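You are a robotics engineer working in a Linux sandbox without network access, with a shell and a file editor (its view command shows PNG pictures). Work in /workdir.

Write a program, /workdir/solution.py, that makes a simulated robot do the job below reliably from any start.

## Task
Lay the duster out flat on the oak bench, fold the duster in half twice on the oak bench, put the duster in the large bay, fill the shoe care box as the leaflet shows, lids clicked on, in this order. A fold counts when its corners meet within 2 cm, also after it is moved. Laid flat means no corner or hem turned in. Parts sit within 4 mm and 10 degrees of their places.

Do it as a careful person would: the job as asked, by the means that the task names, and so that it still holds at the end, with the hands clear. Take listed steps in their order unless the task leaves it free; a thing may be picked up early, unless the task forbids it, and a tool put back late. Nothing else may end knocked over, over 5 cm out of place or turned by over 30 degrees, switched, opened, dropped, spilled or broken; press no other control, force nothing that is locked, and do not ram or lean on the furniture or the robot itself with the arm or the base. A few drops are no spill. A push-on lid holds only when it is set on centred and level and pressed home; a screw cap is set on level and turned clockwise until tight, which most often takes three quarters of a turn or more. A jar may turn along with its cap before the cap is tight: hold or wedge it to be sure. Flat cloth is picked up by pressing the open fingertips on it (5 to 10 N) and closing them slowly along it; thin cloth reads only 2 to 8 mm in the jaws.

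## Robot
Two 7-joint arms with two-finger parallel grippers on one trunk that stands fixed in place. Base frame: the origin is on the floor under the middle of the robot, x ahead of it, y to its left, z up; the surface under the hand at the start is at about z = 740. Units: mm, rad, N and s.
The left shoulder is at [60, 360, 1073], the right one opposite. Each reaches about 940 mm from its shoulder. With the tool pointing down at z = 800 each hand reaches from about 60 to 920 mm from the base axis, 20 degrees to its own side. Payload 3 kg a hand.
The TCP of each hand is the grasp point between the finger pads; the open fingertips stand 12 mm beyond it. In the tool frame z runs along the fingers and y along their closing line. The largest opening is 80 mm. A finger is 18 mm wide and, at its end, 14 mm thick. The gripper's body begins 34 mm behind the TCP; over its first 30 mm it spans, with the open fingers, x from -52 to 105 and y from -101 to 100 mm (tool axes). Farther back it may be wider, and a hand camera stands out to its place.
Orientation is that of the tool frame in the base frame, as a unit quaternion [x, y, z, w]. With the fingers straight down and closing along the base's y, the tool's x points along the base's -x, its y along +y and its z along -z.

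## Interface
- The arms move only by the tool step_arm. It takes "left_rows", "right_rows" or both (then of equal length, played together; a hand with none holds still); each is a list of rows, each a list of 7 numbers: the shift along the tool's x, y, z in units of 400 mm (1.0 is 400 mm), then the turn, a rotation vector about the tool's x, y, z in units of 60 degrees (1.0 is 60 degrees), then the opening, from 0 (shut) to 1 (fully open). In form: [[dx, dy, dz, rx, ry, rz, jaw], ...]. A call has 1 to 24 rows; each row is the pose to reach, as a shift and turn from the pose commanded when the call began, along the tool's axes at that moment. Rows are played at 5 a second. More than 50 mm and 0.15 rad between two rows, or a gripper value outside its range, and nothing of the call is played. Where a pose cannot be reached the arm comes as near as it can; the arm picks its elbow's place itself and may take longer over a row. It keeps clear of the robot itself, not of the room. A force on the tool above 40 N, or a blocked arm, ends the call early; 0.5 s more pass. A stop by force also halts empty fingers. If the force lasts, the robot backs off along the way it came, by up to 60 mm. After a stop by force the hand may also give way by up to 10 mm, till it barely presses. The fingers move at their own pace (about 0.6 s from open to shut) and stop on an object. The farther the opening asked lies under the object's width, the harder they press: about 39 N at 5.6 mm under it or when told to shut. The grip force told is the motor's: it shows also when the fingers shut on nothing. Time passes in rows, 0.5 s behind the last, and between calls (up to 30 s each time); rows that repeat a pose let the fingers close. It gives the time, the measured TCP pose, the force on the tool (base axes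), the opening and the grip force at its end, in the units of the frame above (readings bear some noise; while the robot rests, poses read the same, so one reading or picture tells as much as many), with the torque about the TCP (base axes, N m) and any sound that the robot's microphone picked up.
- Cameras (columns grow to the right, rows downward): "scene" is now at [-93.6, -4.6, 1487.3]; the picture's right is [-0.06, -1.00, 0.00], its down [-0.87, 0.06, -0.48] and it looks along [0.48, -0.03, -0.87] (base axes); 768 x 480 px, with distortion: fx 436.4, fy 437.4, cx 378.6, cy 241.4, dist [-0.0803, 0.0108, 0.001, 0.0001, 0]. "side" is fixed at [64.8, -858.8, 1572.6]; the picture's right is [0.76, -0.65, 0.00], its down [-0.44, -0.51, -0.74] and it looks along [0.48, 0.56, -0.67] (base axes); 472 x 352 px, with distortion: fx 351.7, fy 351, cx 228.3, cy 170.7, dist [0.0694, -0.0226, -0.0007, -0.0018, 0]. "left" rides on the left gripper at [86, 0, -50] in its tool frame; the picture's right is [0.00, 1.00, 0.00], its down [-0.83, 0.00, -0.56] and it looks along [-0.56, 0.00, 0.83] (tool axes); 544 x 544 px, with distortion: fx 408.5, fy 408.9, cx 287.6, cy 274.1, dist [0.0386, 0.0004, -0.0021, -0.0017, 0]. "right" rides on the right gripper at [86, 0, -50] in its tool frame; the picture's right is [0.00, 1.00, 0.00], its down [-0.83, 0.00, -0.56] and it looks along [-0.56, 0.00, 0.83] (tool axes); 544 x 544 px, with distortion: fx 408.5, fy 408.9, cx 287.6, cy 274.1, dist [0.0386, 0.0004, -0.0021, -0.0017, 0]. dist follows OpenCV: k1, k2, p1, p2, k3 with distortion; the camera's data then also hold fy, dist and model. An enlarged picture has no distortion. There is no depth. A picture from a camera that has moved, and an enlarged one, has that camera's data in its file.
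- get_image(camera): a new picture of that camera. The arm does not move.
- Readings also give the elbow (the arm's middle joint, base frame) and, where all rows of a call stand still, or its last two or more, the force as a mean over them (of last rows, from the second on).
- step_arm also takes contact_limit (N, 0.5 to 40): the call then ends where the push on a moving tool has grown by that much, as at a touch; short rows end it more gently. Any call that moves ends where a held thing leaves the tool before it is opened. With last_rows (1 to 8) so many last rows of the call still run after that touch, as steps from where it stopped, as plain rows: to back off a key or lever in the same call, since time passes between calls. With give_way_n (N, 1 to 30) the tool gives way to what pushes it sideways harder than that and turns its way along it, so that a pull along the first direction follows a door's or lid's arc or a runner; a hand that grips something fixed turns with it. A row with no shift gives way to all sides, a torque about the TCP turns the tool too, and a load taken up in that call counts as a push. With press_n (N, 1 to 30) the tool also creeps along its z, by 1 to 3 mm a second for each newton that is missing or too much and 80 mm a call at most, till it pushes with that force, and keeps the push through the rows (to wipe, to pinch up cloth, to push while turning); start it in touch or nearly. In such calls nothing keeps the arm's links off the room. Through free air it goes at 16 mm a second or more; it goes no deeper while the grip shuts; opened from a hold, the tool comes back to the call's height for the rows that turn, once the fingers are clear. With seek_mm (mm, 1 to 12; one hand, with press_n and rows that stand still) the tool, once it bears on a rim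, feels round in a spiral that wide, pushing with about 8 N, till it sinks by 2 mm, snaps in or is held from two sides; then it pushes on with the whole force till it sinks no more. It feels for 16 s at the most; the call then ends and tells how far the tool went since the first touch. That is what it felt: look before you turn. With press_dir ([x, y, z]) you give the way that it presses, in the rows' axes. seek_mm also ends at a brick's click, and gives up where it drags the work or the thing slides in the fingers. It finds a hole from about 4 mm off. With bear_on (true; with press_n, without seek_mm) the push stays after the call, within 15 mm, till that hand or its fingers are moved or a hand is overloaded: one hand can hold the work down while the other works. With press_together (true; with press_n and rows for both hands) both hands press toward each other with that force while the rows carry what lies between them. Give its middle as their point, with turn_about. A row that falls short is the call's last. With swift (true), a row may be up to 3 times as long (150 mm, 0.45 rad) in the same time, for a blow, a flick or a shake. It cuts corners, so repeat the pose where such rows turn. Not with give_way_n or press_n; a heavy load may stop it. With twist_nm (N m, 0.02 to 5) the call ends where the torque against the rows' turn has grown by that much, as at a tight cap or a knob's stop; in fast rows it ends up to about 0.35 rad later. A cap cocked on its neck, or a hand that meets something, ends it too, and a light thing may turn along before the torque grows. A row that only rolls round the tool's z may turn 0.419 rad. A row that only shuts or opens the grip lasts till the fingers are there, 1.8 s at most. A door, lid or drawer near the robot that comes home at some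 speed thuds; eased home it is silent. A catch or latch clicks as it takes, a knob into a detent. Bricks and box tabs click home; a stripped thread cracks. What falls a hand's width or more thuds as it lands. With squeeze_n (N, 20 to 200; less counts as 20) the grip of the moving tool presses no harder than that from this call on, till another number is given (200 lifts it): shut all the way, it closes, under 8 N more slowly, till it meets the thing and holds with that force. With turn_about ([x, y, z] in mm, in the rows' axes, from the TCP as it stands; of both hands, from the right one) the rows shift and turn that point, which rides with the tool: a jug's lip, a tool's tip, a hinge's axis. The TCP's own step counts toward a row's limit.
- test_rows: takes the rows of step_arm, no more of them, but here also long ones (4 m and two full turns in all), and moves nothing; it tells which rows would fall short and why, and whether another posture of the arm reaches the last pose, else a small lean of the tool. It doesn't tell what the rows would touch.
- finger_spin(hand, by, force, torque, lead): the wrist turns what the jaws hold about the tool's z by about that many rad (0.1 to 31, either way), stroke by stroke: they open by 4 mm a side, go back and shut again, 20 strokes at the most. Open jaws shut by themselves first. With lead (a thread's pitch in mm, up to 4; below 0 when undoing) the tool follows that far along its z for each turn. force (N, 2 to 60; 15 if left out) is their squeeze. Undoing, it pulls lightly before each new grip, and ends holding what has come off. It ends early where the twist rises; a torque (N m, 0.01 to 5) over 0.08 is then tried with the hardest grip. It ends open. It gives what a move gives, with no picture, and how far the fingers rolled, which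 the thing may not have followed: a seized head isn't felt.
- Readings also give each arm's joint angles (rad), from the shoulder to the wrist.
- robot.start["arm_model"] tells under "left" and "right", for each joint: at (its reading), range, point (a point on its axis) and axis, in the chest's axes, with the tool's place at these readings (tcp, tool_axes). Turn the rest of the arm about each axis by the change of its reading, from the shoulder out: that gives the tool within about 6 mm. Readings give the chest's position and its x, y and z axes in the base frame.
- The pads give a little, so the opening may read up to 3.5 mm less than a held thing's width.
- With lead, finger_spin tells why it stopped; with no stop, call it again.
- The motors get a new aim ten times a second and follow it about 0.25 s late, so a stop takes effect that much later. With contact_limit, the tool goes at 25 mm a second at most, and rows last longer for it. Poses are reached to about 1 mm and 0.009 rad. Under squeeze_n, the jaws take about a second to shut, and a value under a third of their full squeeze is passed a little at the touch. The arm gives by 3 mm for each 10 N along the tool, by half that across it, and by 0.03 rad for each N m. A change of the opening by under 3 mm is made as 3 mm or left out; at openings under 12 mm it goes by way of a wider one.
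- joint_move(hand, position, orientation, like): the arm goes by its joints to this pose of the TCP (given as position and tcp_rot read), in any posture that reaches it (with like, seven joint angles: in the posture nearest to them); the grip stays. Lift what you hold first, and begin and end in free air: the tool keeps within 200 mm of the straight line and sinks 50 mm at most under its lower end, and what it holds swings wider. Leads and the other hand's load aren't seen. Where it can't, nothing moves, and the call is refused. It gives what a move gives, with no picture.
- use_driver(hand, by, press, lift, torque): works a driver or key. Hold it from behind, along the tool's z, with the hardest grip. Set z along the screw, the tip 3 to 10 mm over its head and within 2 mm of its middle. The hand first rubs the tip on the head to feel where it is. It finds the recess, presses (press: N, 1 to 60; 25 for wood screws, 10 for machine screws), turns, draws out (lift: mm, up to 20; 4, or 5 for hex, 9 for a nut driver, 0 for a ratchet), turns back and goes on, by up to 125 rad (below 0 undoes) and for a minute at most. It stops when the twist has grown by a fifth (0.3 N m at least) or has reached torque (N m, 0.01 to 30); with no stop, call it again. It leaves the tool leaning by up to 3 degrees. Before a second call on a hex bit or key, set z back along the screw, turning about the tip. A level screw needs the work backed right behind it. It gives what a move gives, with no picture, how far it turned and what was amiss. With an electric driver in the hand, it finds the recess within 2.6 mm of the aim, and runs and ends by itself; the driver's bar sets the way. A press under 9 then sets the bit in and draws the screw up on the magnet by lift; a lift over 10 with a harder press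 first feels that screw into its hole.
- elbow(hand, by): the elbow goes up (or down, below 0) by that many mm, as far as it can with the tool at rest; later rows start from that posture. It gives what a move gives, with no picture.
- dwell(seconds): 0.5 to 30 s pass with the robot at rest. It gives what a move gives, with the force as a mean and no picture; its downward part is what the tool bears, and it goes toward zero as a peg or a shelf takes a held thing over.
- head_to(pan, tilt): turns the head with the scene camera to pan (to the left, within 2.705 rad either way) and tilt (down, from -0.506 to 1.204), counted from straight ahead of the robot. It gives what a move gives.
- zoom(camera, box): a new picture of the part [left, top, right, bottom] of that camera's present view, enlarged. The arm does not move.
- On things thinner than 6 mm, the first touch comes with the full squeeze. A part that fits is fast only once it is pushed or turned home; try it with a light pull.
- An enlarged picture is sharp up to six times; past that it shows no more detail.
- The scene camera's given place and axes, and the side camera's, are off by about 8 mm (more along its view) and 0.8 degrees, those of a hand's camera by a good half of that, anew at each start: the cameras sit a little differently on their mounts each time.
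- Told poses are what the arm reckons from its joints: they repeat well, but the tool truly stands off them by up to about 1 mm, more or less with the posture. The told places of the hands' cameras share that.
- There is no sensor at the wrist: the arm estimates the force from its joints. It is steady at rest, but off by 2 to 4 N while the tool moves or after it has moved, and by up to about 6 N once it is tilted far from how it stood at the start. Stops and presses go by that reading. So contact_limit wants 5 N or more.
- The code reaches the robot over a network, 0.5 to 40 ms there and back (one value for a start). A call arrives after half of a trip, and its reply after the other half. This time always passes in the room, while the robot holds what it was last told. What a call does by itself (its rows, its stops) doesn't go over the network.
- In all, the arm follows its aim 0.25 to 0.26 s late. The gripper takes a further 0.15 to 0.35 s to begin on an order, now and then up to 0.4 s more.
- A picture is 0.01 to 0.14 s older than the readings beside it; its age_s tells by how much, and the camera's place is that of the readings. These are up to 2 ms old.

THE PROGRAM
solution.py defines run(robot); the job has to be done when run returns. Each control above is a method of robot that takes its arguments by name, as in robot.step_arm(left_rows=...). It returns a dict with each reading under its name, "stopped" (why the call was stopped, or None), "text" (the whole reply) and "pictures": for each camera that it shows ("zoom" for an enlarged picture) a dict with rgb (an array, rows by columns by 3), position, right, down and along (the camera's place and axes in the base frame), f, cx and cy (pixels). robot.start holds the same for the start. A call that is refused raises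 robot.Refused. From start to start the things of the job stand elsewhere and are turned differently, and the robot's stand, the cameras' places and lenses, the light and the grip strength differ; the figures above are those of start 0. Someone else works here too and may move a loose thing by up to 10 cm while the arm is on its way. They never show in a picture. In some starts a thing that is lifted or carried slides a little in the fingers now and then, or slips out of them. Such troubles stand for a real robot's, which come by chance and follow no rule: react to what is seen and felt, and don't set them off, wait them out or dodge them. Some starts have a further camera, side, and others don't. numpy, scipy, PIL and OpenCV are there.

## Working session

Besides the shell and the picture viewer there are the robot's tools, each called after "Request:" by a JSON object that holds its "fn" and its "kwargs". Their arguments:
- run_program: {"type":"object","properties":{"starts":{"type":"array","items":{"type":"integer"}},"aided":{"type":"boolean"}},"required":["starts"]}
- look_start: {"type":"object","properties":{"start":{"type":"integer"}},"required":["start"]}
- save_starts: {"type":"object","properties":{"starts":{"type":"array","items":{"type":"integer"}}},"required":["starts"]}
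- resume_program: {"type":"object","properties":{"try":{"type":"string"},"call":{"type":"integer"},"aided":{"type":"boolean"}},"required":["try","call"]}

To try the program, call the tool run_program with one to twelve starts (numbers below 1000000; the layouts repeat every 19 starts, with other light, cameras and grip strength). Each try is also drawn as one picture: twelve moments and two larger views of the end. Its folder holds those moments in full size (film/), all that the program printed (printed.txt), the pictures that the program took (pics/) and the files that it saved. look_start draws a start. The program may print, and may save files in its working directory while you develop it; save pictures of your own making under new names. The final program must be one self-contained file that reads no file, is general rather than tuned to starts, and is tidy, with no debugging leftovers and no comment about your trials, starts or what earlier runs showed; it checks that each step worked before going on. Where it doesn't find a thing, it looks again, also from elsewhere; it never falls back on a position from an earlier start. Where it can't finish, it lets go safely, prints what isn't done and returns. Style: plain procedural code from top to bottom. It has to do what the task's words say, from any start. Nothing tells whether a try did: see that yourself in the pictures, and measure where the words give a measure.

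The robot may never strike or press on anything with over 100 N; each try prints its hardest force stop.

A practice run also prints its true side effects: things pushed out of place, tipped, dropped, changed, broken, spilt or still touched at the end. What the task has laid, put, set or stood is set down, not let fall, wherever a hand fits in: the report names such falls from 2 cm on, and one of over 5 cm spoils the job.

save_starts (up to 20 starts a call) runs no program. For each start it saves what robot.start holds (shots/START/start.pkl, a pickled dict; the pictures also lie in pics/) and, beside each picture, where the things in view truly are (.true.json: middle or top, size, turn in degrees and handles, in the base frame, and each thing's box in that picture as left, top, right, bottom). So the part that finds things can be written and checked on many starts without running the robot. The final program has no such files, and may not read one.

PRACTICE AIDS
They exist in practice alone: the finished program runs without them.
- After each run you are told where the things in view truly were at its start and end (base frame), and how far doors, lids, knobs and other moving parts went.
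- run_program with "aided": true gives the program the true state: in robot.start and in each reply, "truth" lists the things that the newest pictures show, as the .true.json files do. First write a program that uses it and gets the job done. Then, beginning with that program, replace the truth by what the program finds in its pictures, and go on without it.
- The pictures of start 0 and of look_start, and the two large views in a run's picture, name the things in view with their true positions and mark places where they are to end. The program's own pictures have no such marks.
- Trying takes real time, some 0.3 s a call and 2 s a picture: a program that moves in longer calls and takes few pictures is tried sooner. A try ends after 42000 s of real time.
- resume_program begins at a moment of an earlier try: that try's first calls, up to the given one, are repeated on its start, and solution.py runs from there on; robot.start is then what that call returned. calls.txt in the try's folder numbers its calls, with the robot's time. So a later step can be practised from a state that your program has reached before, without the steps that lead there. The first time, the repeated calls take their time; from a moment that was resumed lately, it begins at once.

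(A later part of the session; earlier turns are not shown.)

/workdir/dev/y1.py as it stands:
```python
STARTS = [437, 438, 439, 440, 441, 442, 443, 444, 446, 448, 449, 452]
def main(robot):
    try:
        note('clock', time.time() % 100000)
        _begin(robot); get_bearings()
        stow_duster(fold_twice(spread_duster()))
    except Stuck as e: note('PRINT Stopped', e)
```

View /workdir/tmp/m2.png

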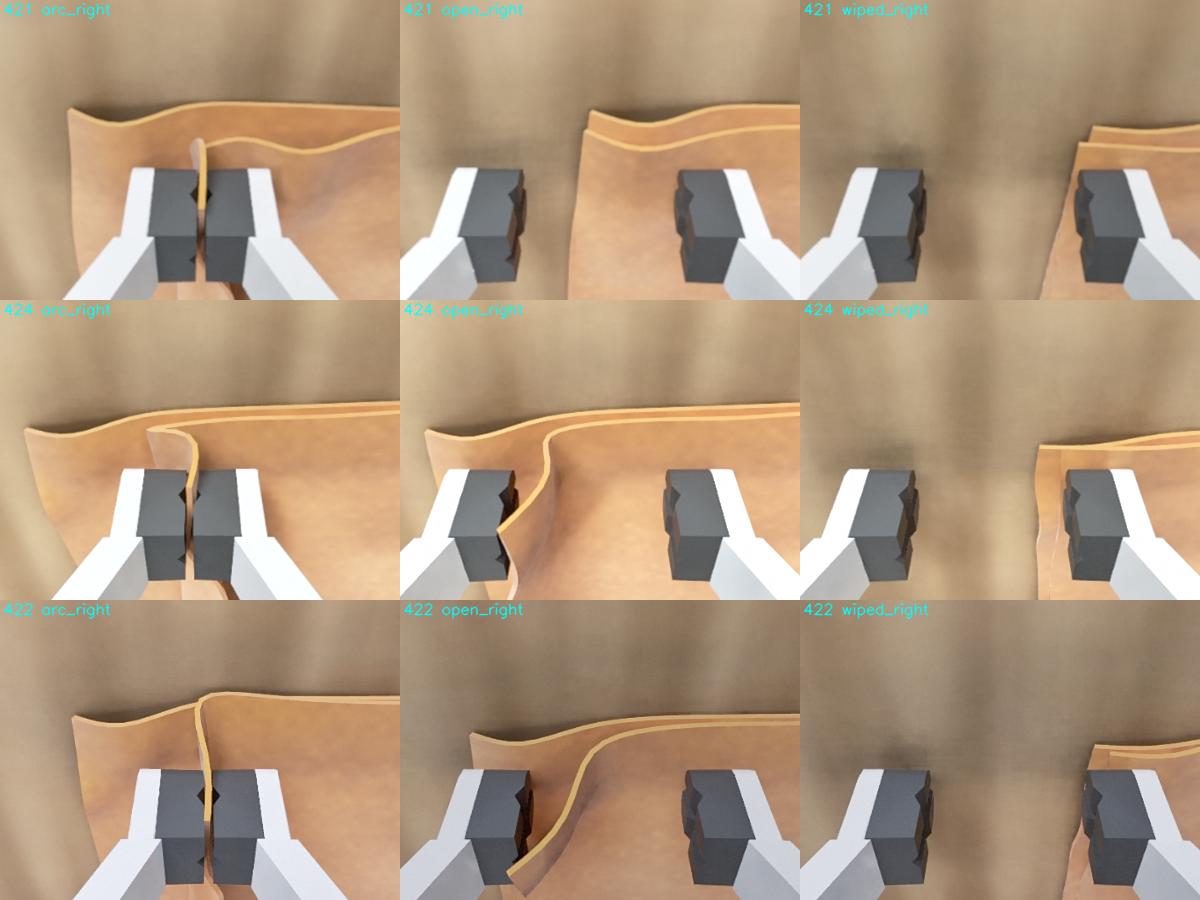

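View /workdir/tmp/m.png

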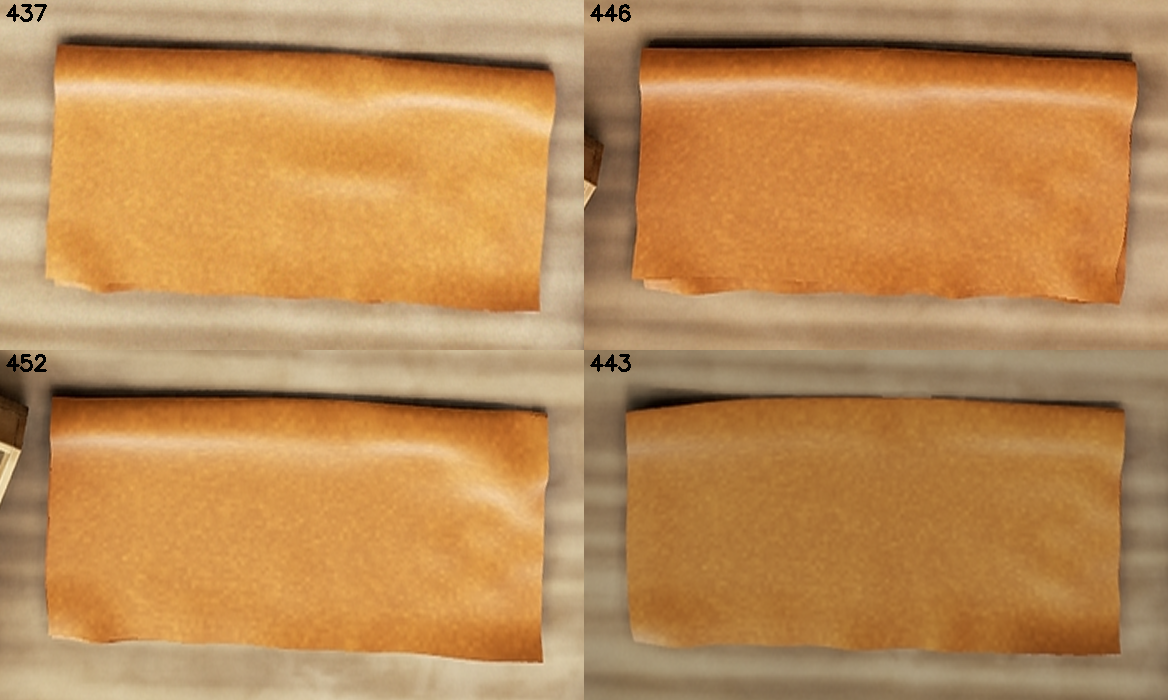

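```bash
cd /workdir; wc -l src/*.py dev/hook.py dev/y1.py; cat src/d_work.py
```

```text
  207 src/a_core.py
  143 src/b_see.py
  344 src/c_find.py
  165 src/d_outline.py
  360 src/d_work.py
  263 src/e_parts.py
   51 src/f_run.py
  107 dev/hook.py
    7 dev/y1.py
 1647 total


# ---------------------------------------------------------------- handling the duster

def has_cloth(hand):
    return now.jaw[hand] == 0 and opening(hand) > 0.6


def carry(ways, step=45.0):
    """A move with cloth in the hands."""
    go(ways, step)
    if any(not has_cloth(hand) or np.linalg.norm(position(hand) - way[-1][0]) > 15 for hand, way in ways.items()):
        raise Stuck('the duster slipped or caught')


def rolled(turn, way, degrees):
    """The rotation with the finger on the side of a bearing lowered."""
    return Rot.from_rotvec(np.radians(degrees) * unit(way + 90)) * turn


def drawn_back(p, turn):
    """The rotation, tipped so that the wrist stays clear of the trunk."""
    return Rot.from_rotvec([0, np.arcsin(np.clip((380 - p[0]) / 210, 0, 0.65)), 0]) * turn


def touch_down(grips, jaw, height):
    travel({hand: [(at(p, BENCH + 60), leaned(hand, p, turn), jaw)] for hand, (p, turn) in grips.items()})
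    go({hand: [(at(p, BENCH + height), None, None)] for hand, (p, _) in grips.items()}, step=25)
    if any(position(hand)[2] > BENCH + height + 12 for hand in grips):
        raise Stuck('something is in the way of the fingers')


def let_fall(hands, jaw, lift=100):
    """Opens the fingers on the bench and draws back."""
    play({hand: [(position(hand) - lift * t * now.turn[hand].apply(UP), now.turn[hand], jaw) for t in (0, 0, 0.2, 0.6, 1)]
          for hand in hands})


def leave_cloth():
    """Lowers what the hands still hold of the duster onto the bench and lets go."""
    for hand in filter(has_cloth, HANDS):
        p = position(hand)
        move(hand, [max(p[0], now.edge + 200), p[1], p[2]], now.turn[hand], step=25)
        move(hand, at(position(hand), BENCH + 30), facing(heading_of(hand)), step=25)
    let_fall(HANDS, 40)


def pinched(hands):
    """Whether all these hands have a hem; if not, they let go again."""
    if any(now.reading[hand + '_gripper_force'] < 25 for hand in hands):
        stay(hands, 2, 0, squeeze_n=60)
    note('pinched', [(hand, position(hand), opening(hand)) for hand in hands])
    if all(0.6 < opening(hand) < 14 for hand in hands):
        if rise(hands, 4) or all(map(has_cloth, hands)) and rise(hands, 4):
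            return True
    let_fall(hands, 40)
    return False


def pinch(grips, jaw=40, height=16, press=7):
    """Presses the open fingertips on the cloth and closes them along it."""
    touch_down(grips, jaw, height)
    play({hand: [(position(hand), now.turn[hand], wide) for wide in [jaw] * (height - 13) + [0]] for hand in grips},
         press_n=press, squeeze_n=60)
    return pinched(list(grips))


def work_place():
    """The middle of the far hem of a duster that is spread between the box and the tray."""
    right, left = placed(BOX_RIM[:, :3], now.box)[:, 1].max() + 165, now.tray[:, 1].min() - 180
    x = min(now.edge + 305, max(660, now.edge + 285), now.leaflet[0] - 100)
    return np.array([x, min(max(40, right), left), BENCH])


def raised_tip(hand, first, tip):
    """A tip of the outline in a first picture, found again by a hand's camera and placed at its true height."""
    pic = picture(hand)
    note_keep(hand[0], pic)
    rim = outline(pic, tip.at, 110)
    best, least = tip, 12.0
    for other in tips(rim) if rim is not None else []:
        slopes = [(view['at'] - t.at) / (view['at'][2] - t.at[2]) for view, t in ((first, tip), (pic, other))]
        gap, closing = other.at - tip.at, slopes[0] - slopes[1]
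        height = np.clip(gap @ closing / (closing @ closing + 0.02), 0, 25)
        miss = np.linalg.norm(gap - height * closing)
        if miss < least and abs(wrap(other.inward - tip.inward)) < 40:
            other.at = other.at + height * slopes[1]
            other.inward += wrap(tip.inward - other.inward) / 2
            best, least = other, miss
    note_corner('tip %s %s' % (_fmt([least, best.inward, *best.hems]), _fmt([tip.flaw, tip.inward])), best.at)
    return best


def take_corner(hand, way, across):
    """Pinches the corner that sticks out farthest along a bearing: across its first hem, or else by its point."""
    for deeper in (0, 0, 2, 3):
        pic, rim = look_at_duster()
        found = [tip for tip in tips(rim) if tip.flaw < 6] or tips(rim)
        if not found:
            break
        tip = max(found, key=lambda tip: tip.at @ unit(way) - 5 * tip.flaw)
        turn = leaned(hand, tip.at, facing(tip.inward + (-45 if across else 90)))
        travel({hand: [(at(tip.at, BENCH + 160), turn, 40)]})
        travel({hand: [(at(tip.at, BENCH + 105), None, None)]})
        tip = raised_tip(hand, pic, tip)
        if across:
            heading = tip.hems[0] - 8
            if pinch({hand: (tip.at + 14 * unit(heading) + (11 + deeper) * unit(heading + 90), facing(heading))}):
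                return
        elif pinch({hand: (tip.at + (11 + deeper) * unit(tip.inward), facing(tip.inward + 90))}):
            return
        park(hand)
    raise Stuck('no corner of the duster could be picked up')


def lay_out(headings):
    """Hangs the duster from two corners, pulls their hem taut and draws it over the bench's edge onto the bench."""
    far, y, _ = work_place()

    def held_at(x, half, z):
        return {hand: (p, drawn_back(p, facing(headings[hand])), None)
                for hand in HANDS for p in [np.array([x, y + SIDE[hand] * half, BENCH + z])]}

    x = now.edge + 130
    carry(together({hand: (position(hand) + 120 * UP, None, None) for hand in HANDS},
                   held_at(x, 92, 355), held_at(x, 107, 355)), 38)
    go(together(held_at(x, 146, 355)), step=10, contact_limit=7)
    half = apart(position('left'), position('right')) / 2 - 3
    note('span', 2 * half + 6)
    way = [(now.edge - 25, 355), (now.edge - 25, 245), (now.edge + 30, 160), (now.edge + 110, 90), (far - 60, 55), (far, 22)]
    carry(together(*(held_at(x, half, z) for x, z in way)), 32)
    let_fall(HANDS, 36)
    now.duster = np.array([far - 135, y, BENCH])


def smooth_corner(hand, way):
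    """Presses down the ridge that a hand has left beneath it in a hem which faces along a bearing."""
    p, out = at(position(hand), BENCH), unit(way)
    go({hand: [(p + 11 * out + z * UP, None, 0) for z in (50, 30)]})
    go({hand: [(p + 5 * out + 24 * UP, None, None), (p + out + 14 * UP, None, None)]}, step=4)
    stay([hand], 3, press_n=6)
    move(hand, p + 110 * UP, jaw=60)


def spread_duster():
    """Lays the duster out flat and gives its outline."""
    for _ in range(4):
        try:
            take_corner('left', -45, across=False)
            p = position('left')
            carry({'left': [(p + 70 * UP, None, None), (at(p + [30, 155, 0], BENCH + 110), facing(-70), None)]}, 35)
            take_corner('right', -105, across=True)
            lay_out({'left': 68, 'right': 65})
            smooth_corner('right', -25)
        except Stuck as trouble:
            note('trouble', trouble)
            leave_cloth()
        park(*HANDS)
        flat = folded_as(DUSTER, DUSTER, 2)
        if flat is not None:
            return flat
    raise Stuck('the duster does not lie flat')


def stroke_out(hand, other, p, way):
    """Strokes the curl that a grip at p has left in the hem flat toward a bearing, while the other hand pins both layers."""
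    ahead, inward = unit(way), way - 90 * SIDE[hand]
    pin = p + 152 * unit(inward) - 55 * ahead
    ways = {other: [(at(position(other), BENCH + 65), None, None), (at(pin, BENCH + 65), facing(inward + 180, 10), 60)]}
    if apart(position(hand), p) > 60:
        ways[hand] = [(at(position(hand), BENCH + 65), None, None), (at(p - 2 * ahead, BENCH + 65), facing(inward), 36)]
    travel(ways)
    go({one: [(at(way[-1][0], BENCH + 19), None, None)] for one, way in ways.items()}, step=25)
    stay([other], 4, press_n=8, bear_on=True)
    note('pin', other, position(other)[2], force(other)[2])
    move(hand, at(p + 54 * ahead - 3 * unit(inward), BENCH + 18), step=10)
    stay([hand], 4, press_n=7)


def fold_forward(flat):
    """Folds the near half onto the far one and gives the strip's outline."""
    for deeper in (0, 1, 2):
        near_right, far_right, far_left, near_left = flat.corners
        way = bearing(near_left - near_right) - 90
        corners, ahead = {'left': near_left, 'right': near_right}, unit(way)
        inward = {hand: way - 90 * SIDE[hand] for hand in HANDS}
        travel({hand: [(at(p + 25 * ahead, BENCH + 140), facing(inward[hand]), 40)] for hand, p in corners.items()})
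        corners = {hand: corner_seen(hand, p, (way, inward[hand])) for hand, p in corners.items()}
        if all(p is not None for p in corners.values()) and pinch(
                {hand: (p + (12 + deeper) * ahead + 15 * unit(inward[hand]), facing(inward[hand])) for hand, p in corners.items()}):
            break
        park(*HANDS)
        flat = folded_as(DUSTER, DUSTER, 4) or flat
    else:
        raise Stuck("the duster's hem could not be picked up")

    def arc(corners, share):
        middle, across = (corners['left'] + corners['right']) / 2, unit(bearing(corners['left'] - corners['right']))
        ends = {hand: middle + (SIDE[hand] * half - 1) * across - 28 * unit(bearing(across) - 90) for hand in HANDS}
        return {hand: [(at(start[hand] * (1 - t) + end * t, BENCH + 15 + 6 * t + 105 * abs(np.sin(np.pi * t)) ** 0.9), None, None)
                       for t in share] for hand, end in ends.items()}

    # The pinch has drawn the whole duster nearer, so its far corners are looked at again on the way.
    start = {hand: position(hand) for hand in HANDS}
    half = apart(*start.values()) / 2 + 1.5
    corners = {'left': far_left - 17 * ahead, 'right': far_right - 17 * ahead}
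    carry(arc(corners, np.arange(1, 14) / 16))
    for hand, p in corners.items():
        seen = corner_seen(hand, p, (way + 180, inward[hand]), 3, 35)
        note('guess', hand, None if seen is None else p - seen)
        corners[hand] = p if seen is None or apart(p, seen) > 25 else seen
    carry(arc(corners, np.arange(14, 17) / 16))

    grips = {hand: position(hand) for hand in HANDS}
    note_fold('arc', 'left', grips['left']); note_fold('arc', 'right', grips['right'])
    stay(HANDS, 2, 36)
    go({hand: [(grips[hand] + 28 * ahead - UP, None, None)] for hand in HANDS}, step=10)
    stroke_out('left', 'right', grips['left'], way)
    stroke_out('right', 'left', grips['right'], way)
    park(*HANDS)
    now.duster = now.duster + 55 * ahead
    strip = folded_as(DUSTER / 2 - 2, DUSTER, 5)
    if strip is None:
        raise Stuck('the first fold is not even')
    return strip


def slide_duster(shape, goal, heading, turn):
    """Slides and turns the folded duster on the bench under the right hand's fingertips."""
    travel({'right': [(at(shape.middle, BENCH + 110), facing(heading), 80)]})
    move('right', at(shape.middle, BENCH + 23), step=30)
    stay(['right'], 5, press_n=7)
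    note('slide from', position('right')[2], force('right')[2], turn)
    p, rows = position('right'), min(20, int(max(abs(turn) / 6, apart(shape.middle, goal) / 18)) + 2)
    play({'right': [(p + at(goal - shape.middle, 0) * t, facing(heading + turn * min(1, t / 0.85)), 80)
                    for t in np.linspace(0, 1, rows + 1)]}, press_n=7)
    rise(['right'], 70)
    park('right')
    now.duster = goal


def turn_strip(strip):
    """Turns the strip so that it points away from the robot, with its fold on the left, where both hands have room."""
    off, heading, goal = strip.yaw + 90, 175, work_place() - [125, 0, 0]
    for _ in range(4):
        slide_duster(strip, goal, heading, -off)
        strip = folded_as(DUSTER, DUSTER / 2 - 2, 5)
        if strip is None:
            raise Stuck('the first fold has come apart')
        off, heading, goal[1] = strip.yaw, strip.yaw + 90, max(goal[1], -75)
        if abs(off) < 8 and abs(strip.middle[0] - goal[0]) < 40 and abs(strip.middle[1] - goal[1]) < 15 + 25 * (goal[1] > -50):
            break
    return strip


def fold_middle(strip):
    """Lifts the strip by its middle, so that its halves hang together, and draws them over the bench's edge onto it."""
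    note('M', 'true-est', (np.mean(true_things('duster')[0]['own_corners'], 0) - strip.middle)[0])
    way, width = strip.yaw, strip.sides[1::2].mean()
    middle = strip.middle + (width / 2 - 72) * unit(way - 90)
    touch_down({hand: (middle + 52.5 * unit(way + 90 * SIDE[hand]), facing(way - 90 * SIDE[hand], 10)) for hand in HANDS}, 80, 19)

    # The fingers raise a tall pleat while they press, and shut on it only when they are off the bench.
    stay(HANDS, 6, press_n=8)
    note('pressing', [(position(hand)[2], force(hand)[2]) for hand in HANDS])
    play({hand: [(position(hand), now.turn[hand], jaw) for jaw in (80, 13)] for hand in HANDS}, press_n=8, squeeze_n=60)
    go({hand: [(at(position(hand), BENCH + 28), None, max(13, opening(hand)))] for hand in HANDS})
    stay(HANDS, 2, 0, squeeze_n=60)
    if not pinched(HANDS):
        raise Stuck("the duster's middle could not be picked up")
    half = apart(position('left'), position('right')) / 2
    x, y, _ = (position('left') + position('right')) / 2

    def held_at(x, y, z, way=0.0):
        return {hand: (p, drawn_back(p, facing(way - 90 * SIDE[hand], 10)), None)
                for hand in HANDS for p in [at([x, y, 0] + half * unit(way + 90 * SIDE[hand]), BENCH + z)]}

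    lane = max(y, -75)
    carry(together(held_at(x, y, 90, way), held_at(x, y, 175, way), held_at(now.edge - 28, lane, 175)), 25)
    note_hand('right', 'hang'); note([opening(hand) for hand in HANDS])
    way = ((-28, 95), (0, 78), (60, 65), (185, 45), (220, 28))
    carry(together(*(held_at(now.edge + x, lane, z) for x, z in way)), 18)
    let_fall(HANDS, 36)
    go({hand: [(position(hand) + [0, 30 * SIDE[hand], 40], None, 80)] for hand in HANDS})
    park(*HANDS)
    now.duster = np.array([now.edge + 175, lane, BENCH])
    return packet_seen(180)


def fold_twice(flat):
    return fold_middle(turn_strip(fold_forward(flat)))


def packet_seen(yaw):
    packet = folded_as(DUSTER / 2, DUSTER / 2 + 2, 8, yaw)
    if packet is None:
        raise Stuck('the duster does not lie folded in four')
    return packet


def beside_bay(packet, distance):
    """Slides the folded duster to a distance from the bay's middle, its fold toward it; gives its outline there."""
    for _ in range(4):
        bay, yaw = placed(BAY, now.box)[0], now.box[3] + 90
        way = next((way for way in yaw + np.arange(20) if (bay + distance * unit(way))[0] + 76 * np.abs(unit(way)).sum()
                    < now.leaflet[0] - 12), yaw + 20)
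        if apart(packet.middle, bay + distance * unit(way)) < 14 and abs(way - packet.yaw) < 7:
            break
        slide_duster(packet, bay + distance * unit(way), 25 - (way - packet.yaw) / 2, way - packet.yaw)
        packet = packet_seen(way)
    return packet


def take_by_fold(packet):
    """Pinches the crest of the second fold without pressing on it; tells whether both its layers are held."""
    crest, way = (packet.corners[0] + packet.corners[3]) / 2, packet.yaw
    for deeper in (0, 2, 4):
        travel({'right': [(at(crest, BENCH + 120), facing(way - 90), 30)]})
        pic = picture('right')
        note_keep('r', pic)
        rim = outline(pic, crest, 110, 8, strict=True)
        line = None if rim is None else hem(rim, crest, way + 90, -45, 45)
        if line is None:
            break
        note('spine', crossing(line, (crest, unit(way))) - crest, bearing(line[1]) - way - 90)
        crest = crossing(line, (crest, unit(way)))
        wide = (29, 46)[variant() % 2]
        if pinch({'right': (crest + (wide / 2 - 7.5 + deeper) * unit(way), rolled(facing(way - 90), way + 180, 2))}, wide + 2 * deeper, 18, 5):
            note_hand('right', 'crest')
            return True
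    park('right')
    return False


def stow_duster(packet):
    """Draws the folded duster by its fold over the wall of the large bay and lays it inside."""
    for _ in range(3):
        packet = beside_bay(packet, 222)
        if take_by_fold(packet):
            break
        packet = packet_seen(packet.yaw)
    else:
        raise Stuck('the folded duster could not be picked up')

    def over_bay(y, z, share):
        way = now.box[3] + 90 + share * (packet.yaw - now.box[3] - 90)
        return at(placed(BAY, now.box)[0] + y * unit(way), BENCH + z), facing(way - 90), None

    carry({'right': [(at(position('right') - 10 * unit(packet.yaw), BENCH + 50), facing(packet.yaw - 90), None),
                     over_bay(105, 75, 1)]}, 22)
    if place_seen(picture('right'), now.box) is None:
        now.box = max((now.box, 0.3), spot_box(close_up(now.box, 260), now.box, 220), key=lambda found: found[1])[0]
        note('box moved', now.box)
    carry({'right': [over_bay(*point) for point in ((50, 75, 1), (5, 57, 0.7), (-46, 41, 0.3), (-66, 29, 0))]}, 22)
    let_fall(['right'], 30)
    park('right')
    _dev.yaw = now.box[3] + 90
    find_box()
    if not duster_in_bay():
        raise Stuck('the duster does not lie inside the bay')
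```

```bash
cd /workdir; cat src/a_core.py
```

```text
"""Folds the duster, lays it in the shoe care box and fills the box as its leaflet shows.

Lengths are in mm in the robot's base frame, angles in degrees. A thing's pose is (x, y, z, yaw).
A hand's heading is the way it faces: its camera is behind, and its fingers close across that way.
"""
from types import SimpleNamespace

import cv2
import numpy as np
from scipy import ndimage
from scipy.optimize import least_squares
from scipy.spatial.transform import Rotation as Rot

BENCH = 740.0
HANDS = ('left', 'right')
SIDE = {'left': 1, 'right': -1}
SHOULDER = {'left': np.array([60.0, 360.0, 1073.0]), 'right': np.array([60.0, -360.0, 1073.0])}
DOWN = Rot.from_quat([0, 1, 0, 0])
UP = np.array([0.0, 0.0, 1.0])
COLOURS = ('black', 'brown', 'cream')

now = SimpleNamespace()  # the robot, its last readings and what has been found so far


class Stuck(Exception):
    """A step that could not be done."""


# ---------------------------------------------------------------- geometry

def unit(degrees):
    return np.array([np.cos(np.radians(degrees)), np.sin(np.radians(degrees)), 0.0])


def bearing(v):
    return float(np.degrees(np.arctan2(v[1], v[0])))


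def wrap(degrees, centre=0.0, span=360.0):
    return (degrees - centre + span / 2) % span - span / 2 + centre


def at(p, z):
    return np.array([p[0], p[1], z], float)


def apart(p, q):
    """Distance as seen from above."""
    return float(np.hypot(p[0] - q[0], p[1] - q[1]))


def facing(heading, pitch=0.0):
    """Tool pointing down; a positive pitch swings the fingers forward."""
    return Rot.from_euler('ZY', [heading, -pitch], degrees=True) * DOWN


def placed(points, poses, shift=1):
    """Points of a thing's own frame in the base frame, for one pose or many."""
    poses = np.asarray(poses, float)[..., None, :]
    c, s = np.cos(np.radians(poses[..., 3])), np.sin(np.radians(poses[..., 3]))
    x, y, z = np.atleast_2d(np.asarray(points, float)).T
    return np.stack([c * x - s * y, s * x + c * y, z + 0 * c], -1) + shift * poses[..., :3]


def grid(pose, reach, steps):
    axes = [c + np.arange(-round(r / s), round(r / s) + 1) * s for c, r, s in zip(pose, reach, steps)]
    return np.stack(np.meshgrid(*axes, indexing='ij'), -1)


# ---------------------------------------------------------------- moving

def position(hand):
    return np.array(now.reading[hand + '_position'], float)


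def rotation(hand):
    return Rot.from_quat(now.reading[hand + '_tcp_rot'])


def opening(hand):
    return now.reading[hand + '_opening']


def force(hand):
    return np.array(now.reading[hand + '_contact_force'], float)


def split(hand, turn):
    """A tool's rotation as its lean and its heading, the heading counted within the wrist's range."""
    turn = turn * DOWN.inv()
    x, y, z, w = turn.as_quat()
    heading = np.radians(wrap(np.degrees(2 * np.arctan2(z, w)), -50 * SIDE[hand]))
    return np.r_[(turn * Rot.from_rotvec(-heading * UP)).as_rotvec()[:2], heading]


def heading_of(hand):
    return float(np.degrees(split(hand, now.turn[hand])[2]))


def joined(v):
    return Rot.from_rotvec([v[0], v[1], 0]) * Rot.from_rotvec(v[2] * UP) * DOWN


def play(paths, **options):
    """Plays each hand's list of (position, rotation, opening); tells whether all of it was played."""
    for i in range(0, len(next(iter(paths.values()))), 24):
        rows = {}
        for hand, path in paths.items():
            back = now.turn[hand].inv()
            rows[hand + '_rows'] = [
                [*(back.apply(p - position(hand)) / 400).tolist(),
                 *((back * turn).as_rotvec() / np.radians(60)).tolist(), float(np.clip(jaw / 80, 0, 1))]
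                for p, turn, jaw in path[i:i + 24]]
        now.reading = now.robot.step_arm(**rows, **options)
        whole = not now.reading['stopped'] and 'out of reach' not in now.reading['text']
        for hand, path in paths.items():
            p, turn, now.jaw[hand] = path[i:i + 24][-1]
            astray = (rotation(hand).inv() * turn).magnitude() > (0.06 if 'press_n' in options else 0.02)
            now.turn[hand] = turn if whole and not astray else rotation(hand)
            if (astray or np.linalg.norm(position(hand) - p) > 6) and not options: note('  miss', hand, position(hand) - p, (rotation(hand).inv() * turn).magnitude())
        if not whole:
            return False
    return True


def go(ways, step=45.0, **options):
    """Takes hands together through waypoints (position, rotation, opening); None keeps what was before."""
    paths = {hand: [] for hand in ways}
    last = {hand: (position(hand), now.turn[hand], now.jaw[hand]) for hand in ways}
    for stage in zip(*ways.values()):
        goal = {hand: tuple(old if new is None else new for old, new in zip(last[hand], point))
                for hand, point in zip(ways, stage)}
        begin, end = ({hand: np.r_[pose[hand][0], split(hand, pose[hand][1])] for hand in ways} for pose in (last, goal))
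        rows = 1 + int(max(max(np.linalg.norm(d[:3]) / step, np.linalg.norm(d[3:]) / 0.14)
                           for d in (end[hand] - begin[hand] for hand in ways)))
        for hand in ways:
            paths[hand] += [(v[:3], joined(v[3:]), goal[hand][2]) for v in np.linspace(begin[hand], end[hand], rows + 1)[1:]]
        last = goal
    return play(paths, **options)


def together(*stages):
    """Stages, each with a waypoint for every hand, as the hands' ways."""
    return {hand: [stage[hand] for stage in stages] for hand in stages[0]}


def move(hand, p=None, turn=None, jaw=None, **options):
    return go({hand: [(p, turn, jaw)]}, **options)


def stay(hands, rows, jaw=None, **options):
    """Keeps hands where they are for some rows."""
    return play({hand: [(position(hand), now.turn[hand], now.jaw[hand] if jaw is None else jaw)] * rows
                 for hand in hands}, **options)


def rise(hands, by, jaw=None):
    return go({hand: [(position(hand) + by * UP, None, jaw)] for hand in hands})


def untwist(hand, p=None, turn=None):
    """Takes an arm to a pose, or leaves its hand where it is, in the posture with the elbow on top."""
    p, turn = position(hand) if p is None else p, now.turn[hand] if turn is None else turn
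    like = [0, 0, 0, 2.2, 0, 1, float(split(hand, turn)[2])]
    try:
        now.reading = now.robot.joint_move(hand=hand, position=np.asarray(p, float).tolist(),
                                           orientation=turn.as_quat().tolist(), like=like)
    except now.robot.Refused as refusal:
        note('refused', refusal)
        return False
    now.turn[hand] = turn if (rotation(hand).inv() * turn).magnitude() < 0.02 else rotation(hand)
    note('untwisted', hand, now.reading[hand + '_joint angles'])
    return True


def arrives(hand, p, turn, jaw):
    """Moves a hand and tells whether it has got to the pose, or nearly."""
    return move(hand, p, turn, jaw) or np.linalg.norm(position(hand) - p) < 15 and (rotation(hand).inv() * turn).magnitude() < 0.05


def travel(ways, step=45.0):
    """A move through free air that has to arrive; an arm that falls short goes on alone."""
    if go(ways, step):
        return
    if now.reading['stopped'] and 'left the tool' not in now.reading['text']:
        raise Stuck('a hand ran into something')
    for hand, way in ways.items():
        p, turn, jaw = (next((point[i] for point in way[::-1] if point[i] is not None), None) for i in range(3))
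        p, turn = position(hand) if p is None else p, now.turn[hand] if turn is None else turn
        if not arrives(hand, p, turn, jaw) and not (untwist(hand) and arrives(hand, p, turn, jaw)):
            raise Stuck('the %s hand does not get where it should' % hand)


def leaned(hand, p, turn):
    """The rotation, tipped as far as the arm needs it to reach a place far from its shoulder."""
    way = at(np.subtract(p, SHOULDER[hand]), 0)
    out = np.arcsin(np.clip((np.linalg.norm(way) - 784) / 200, 0, 0.5))
    return Rot.from_rotvec(np.cross(way, UP) / np.linalg.norm(way) * out) * turn


def park(*hands):
    """Lifts hands and draws them aside, out of the head camera's view of the bench."""
    travel({hand: [(at(position(hand), max(position(hand)[2], BENCH + 150)), None, None),
                   ([520, 380 * SIDE[hand], BENCH + 340], facing(0), None)] for hand in hands})
    for hand in hands:
        if abs(now.reading[hand + '_joint angles'][2]) > 0.3:
            untwist(hand)
```

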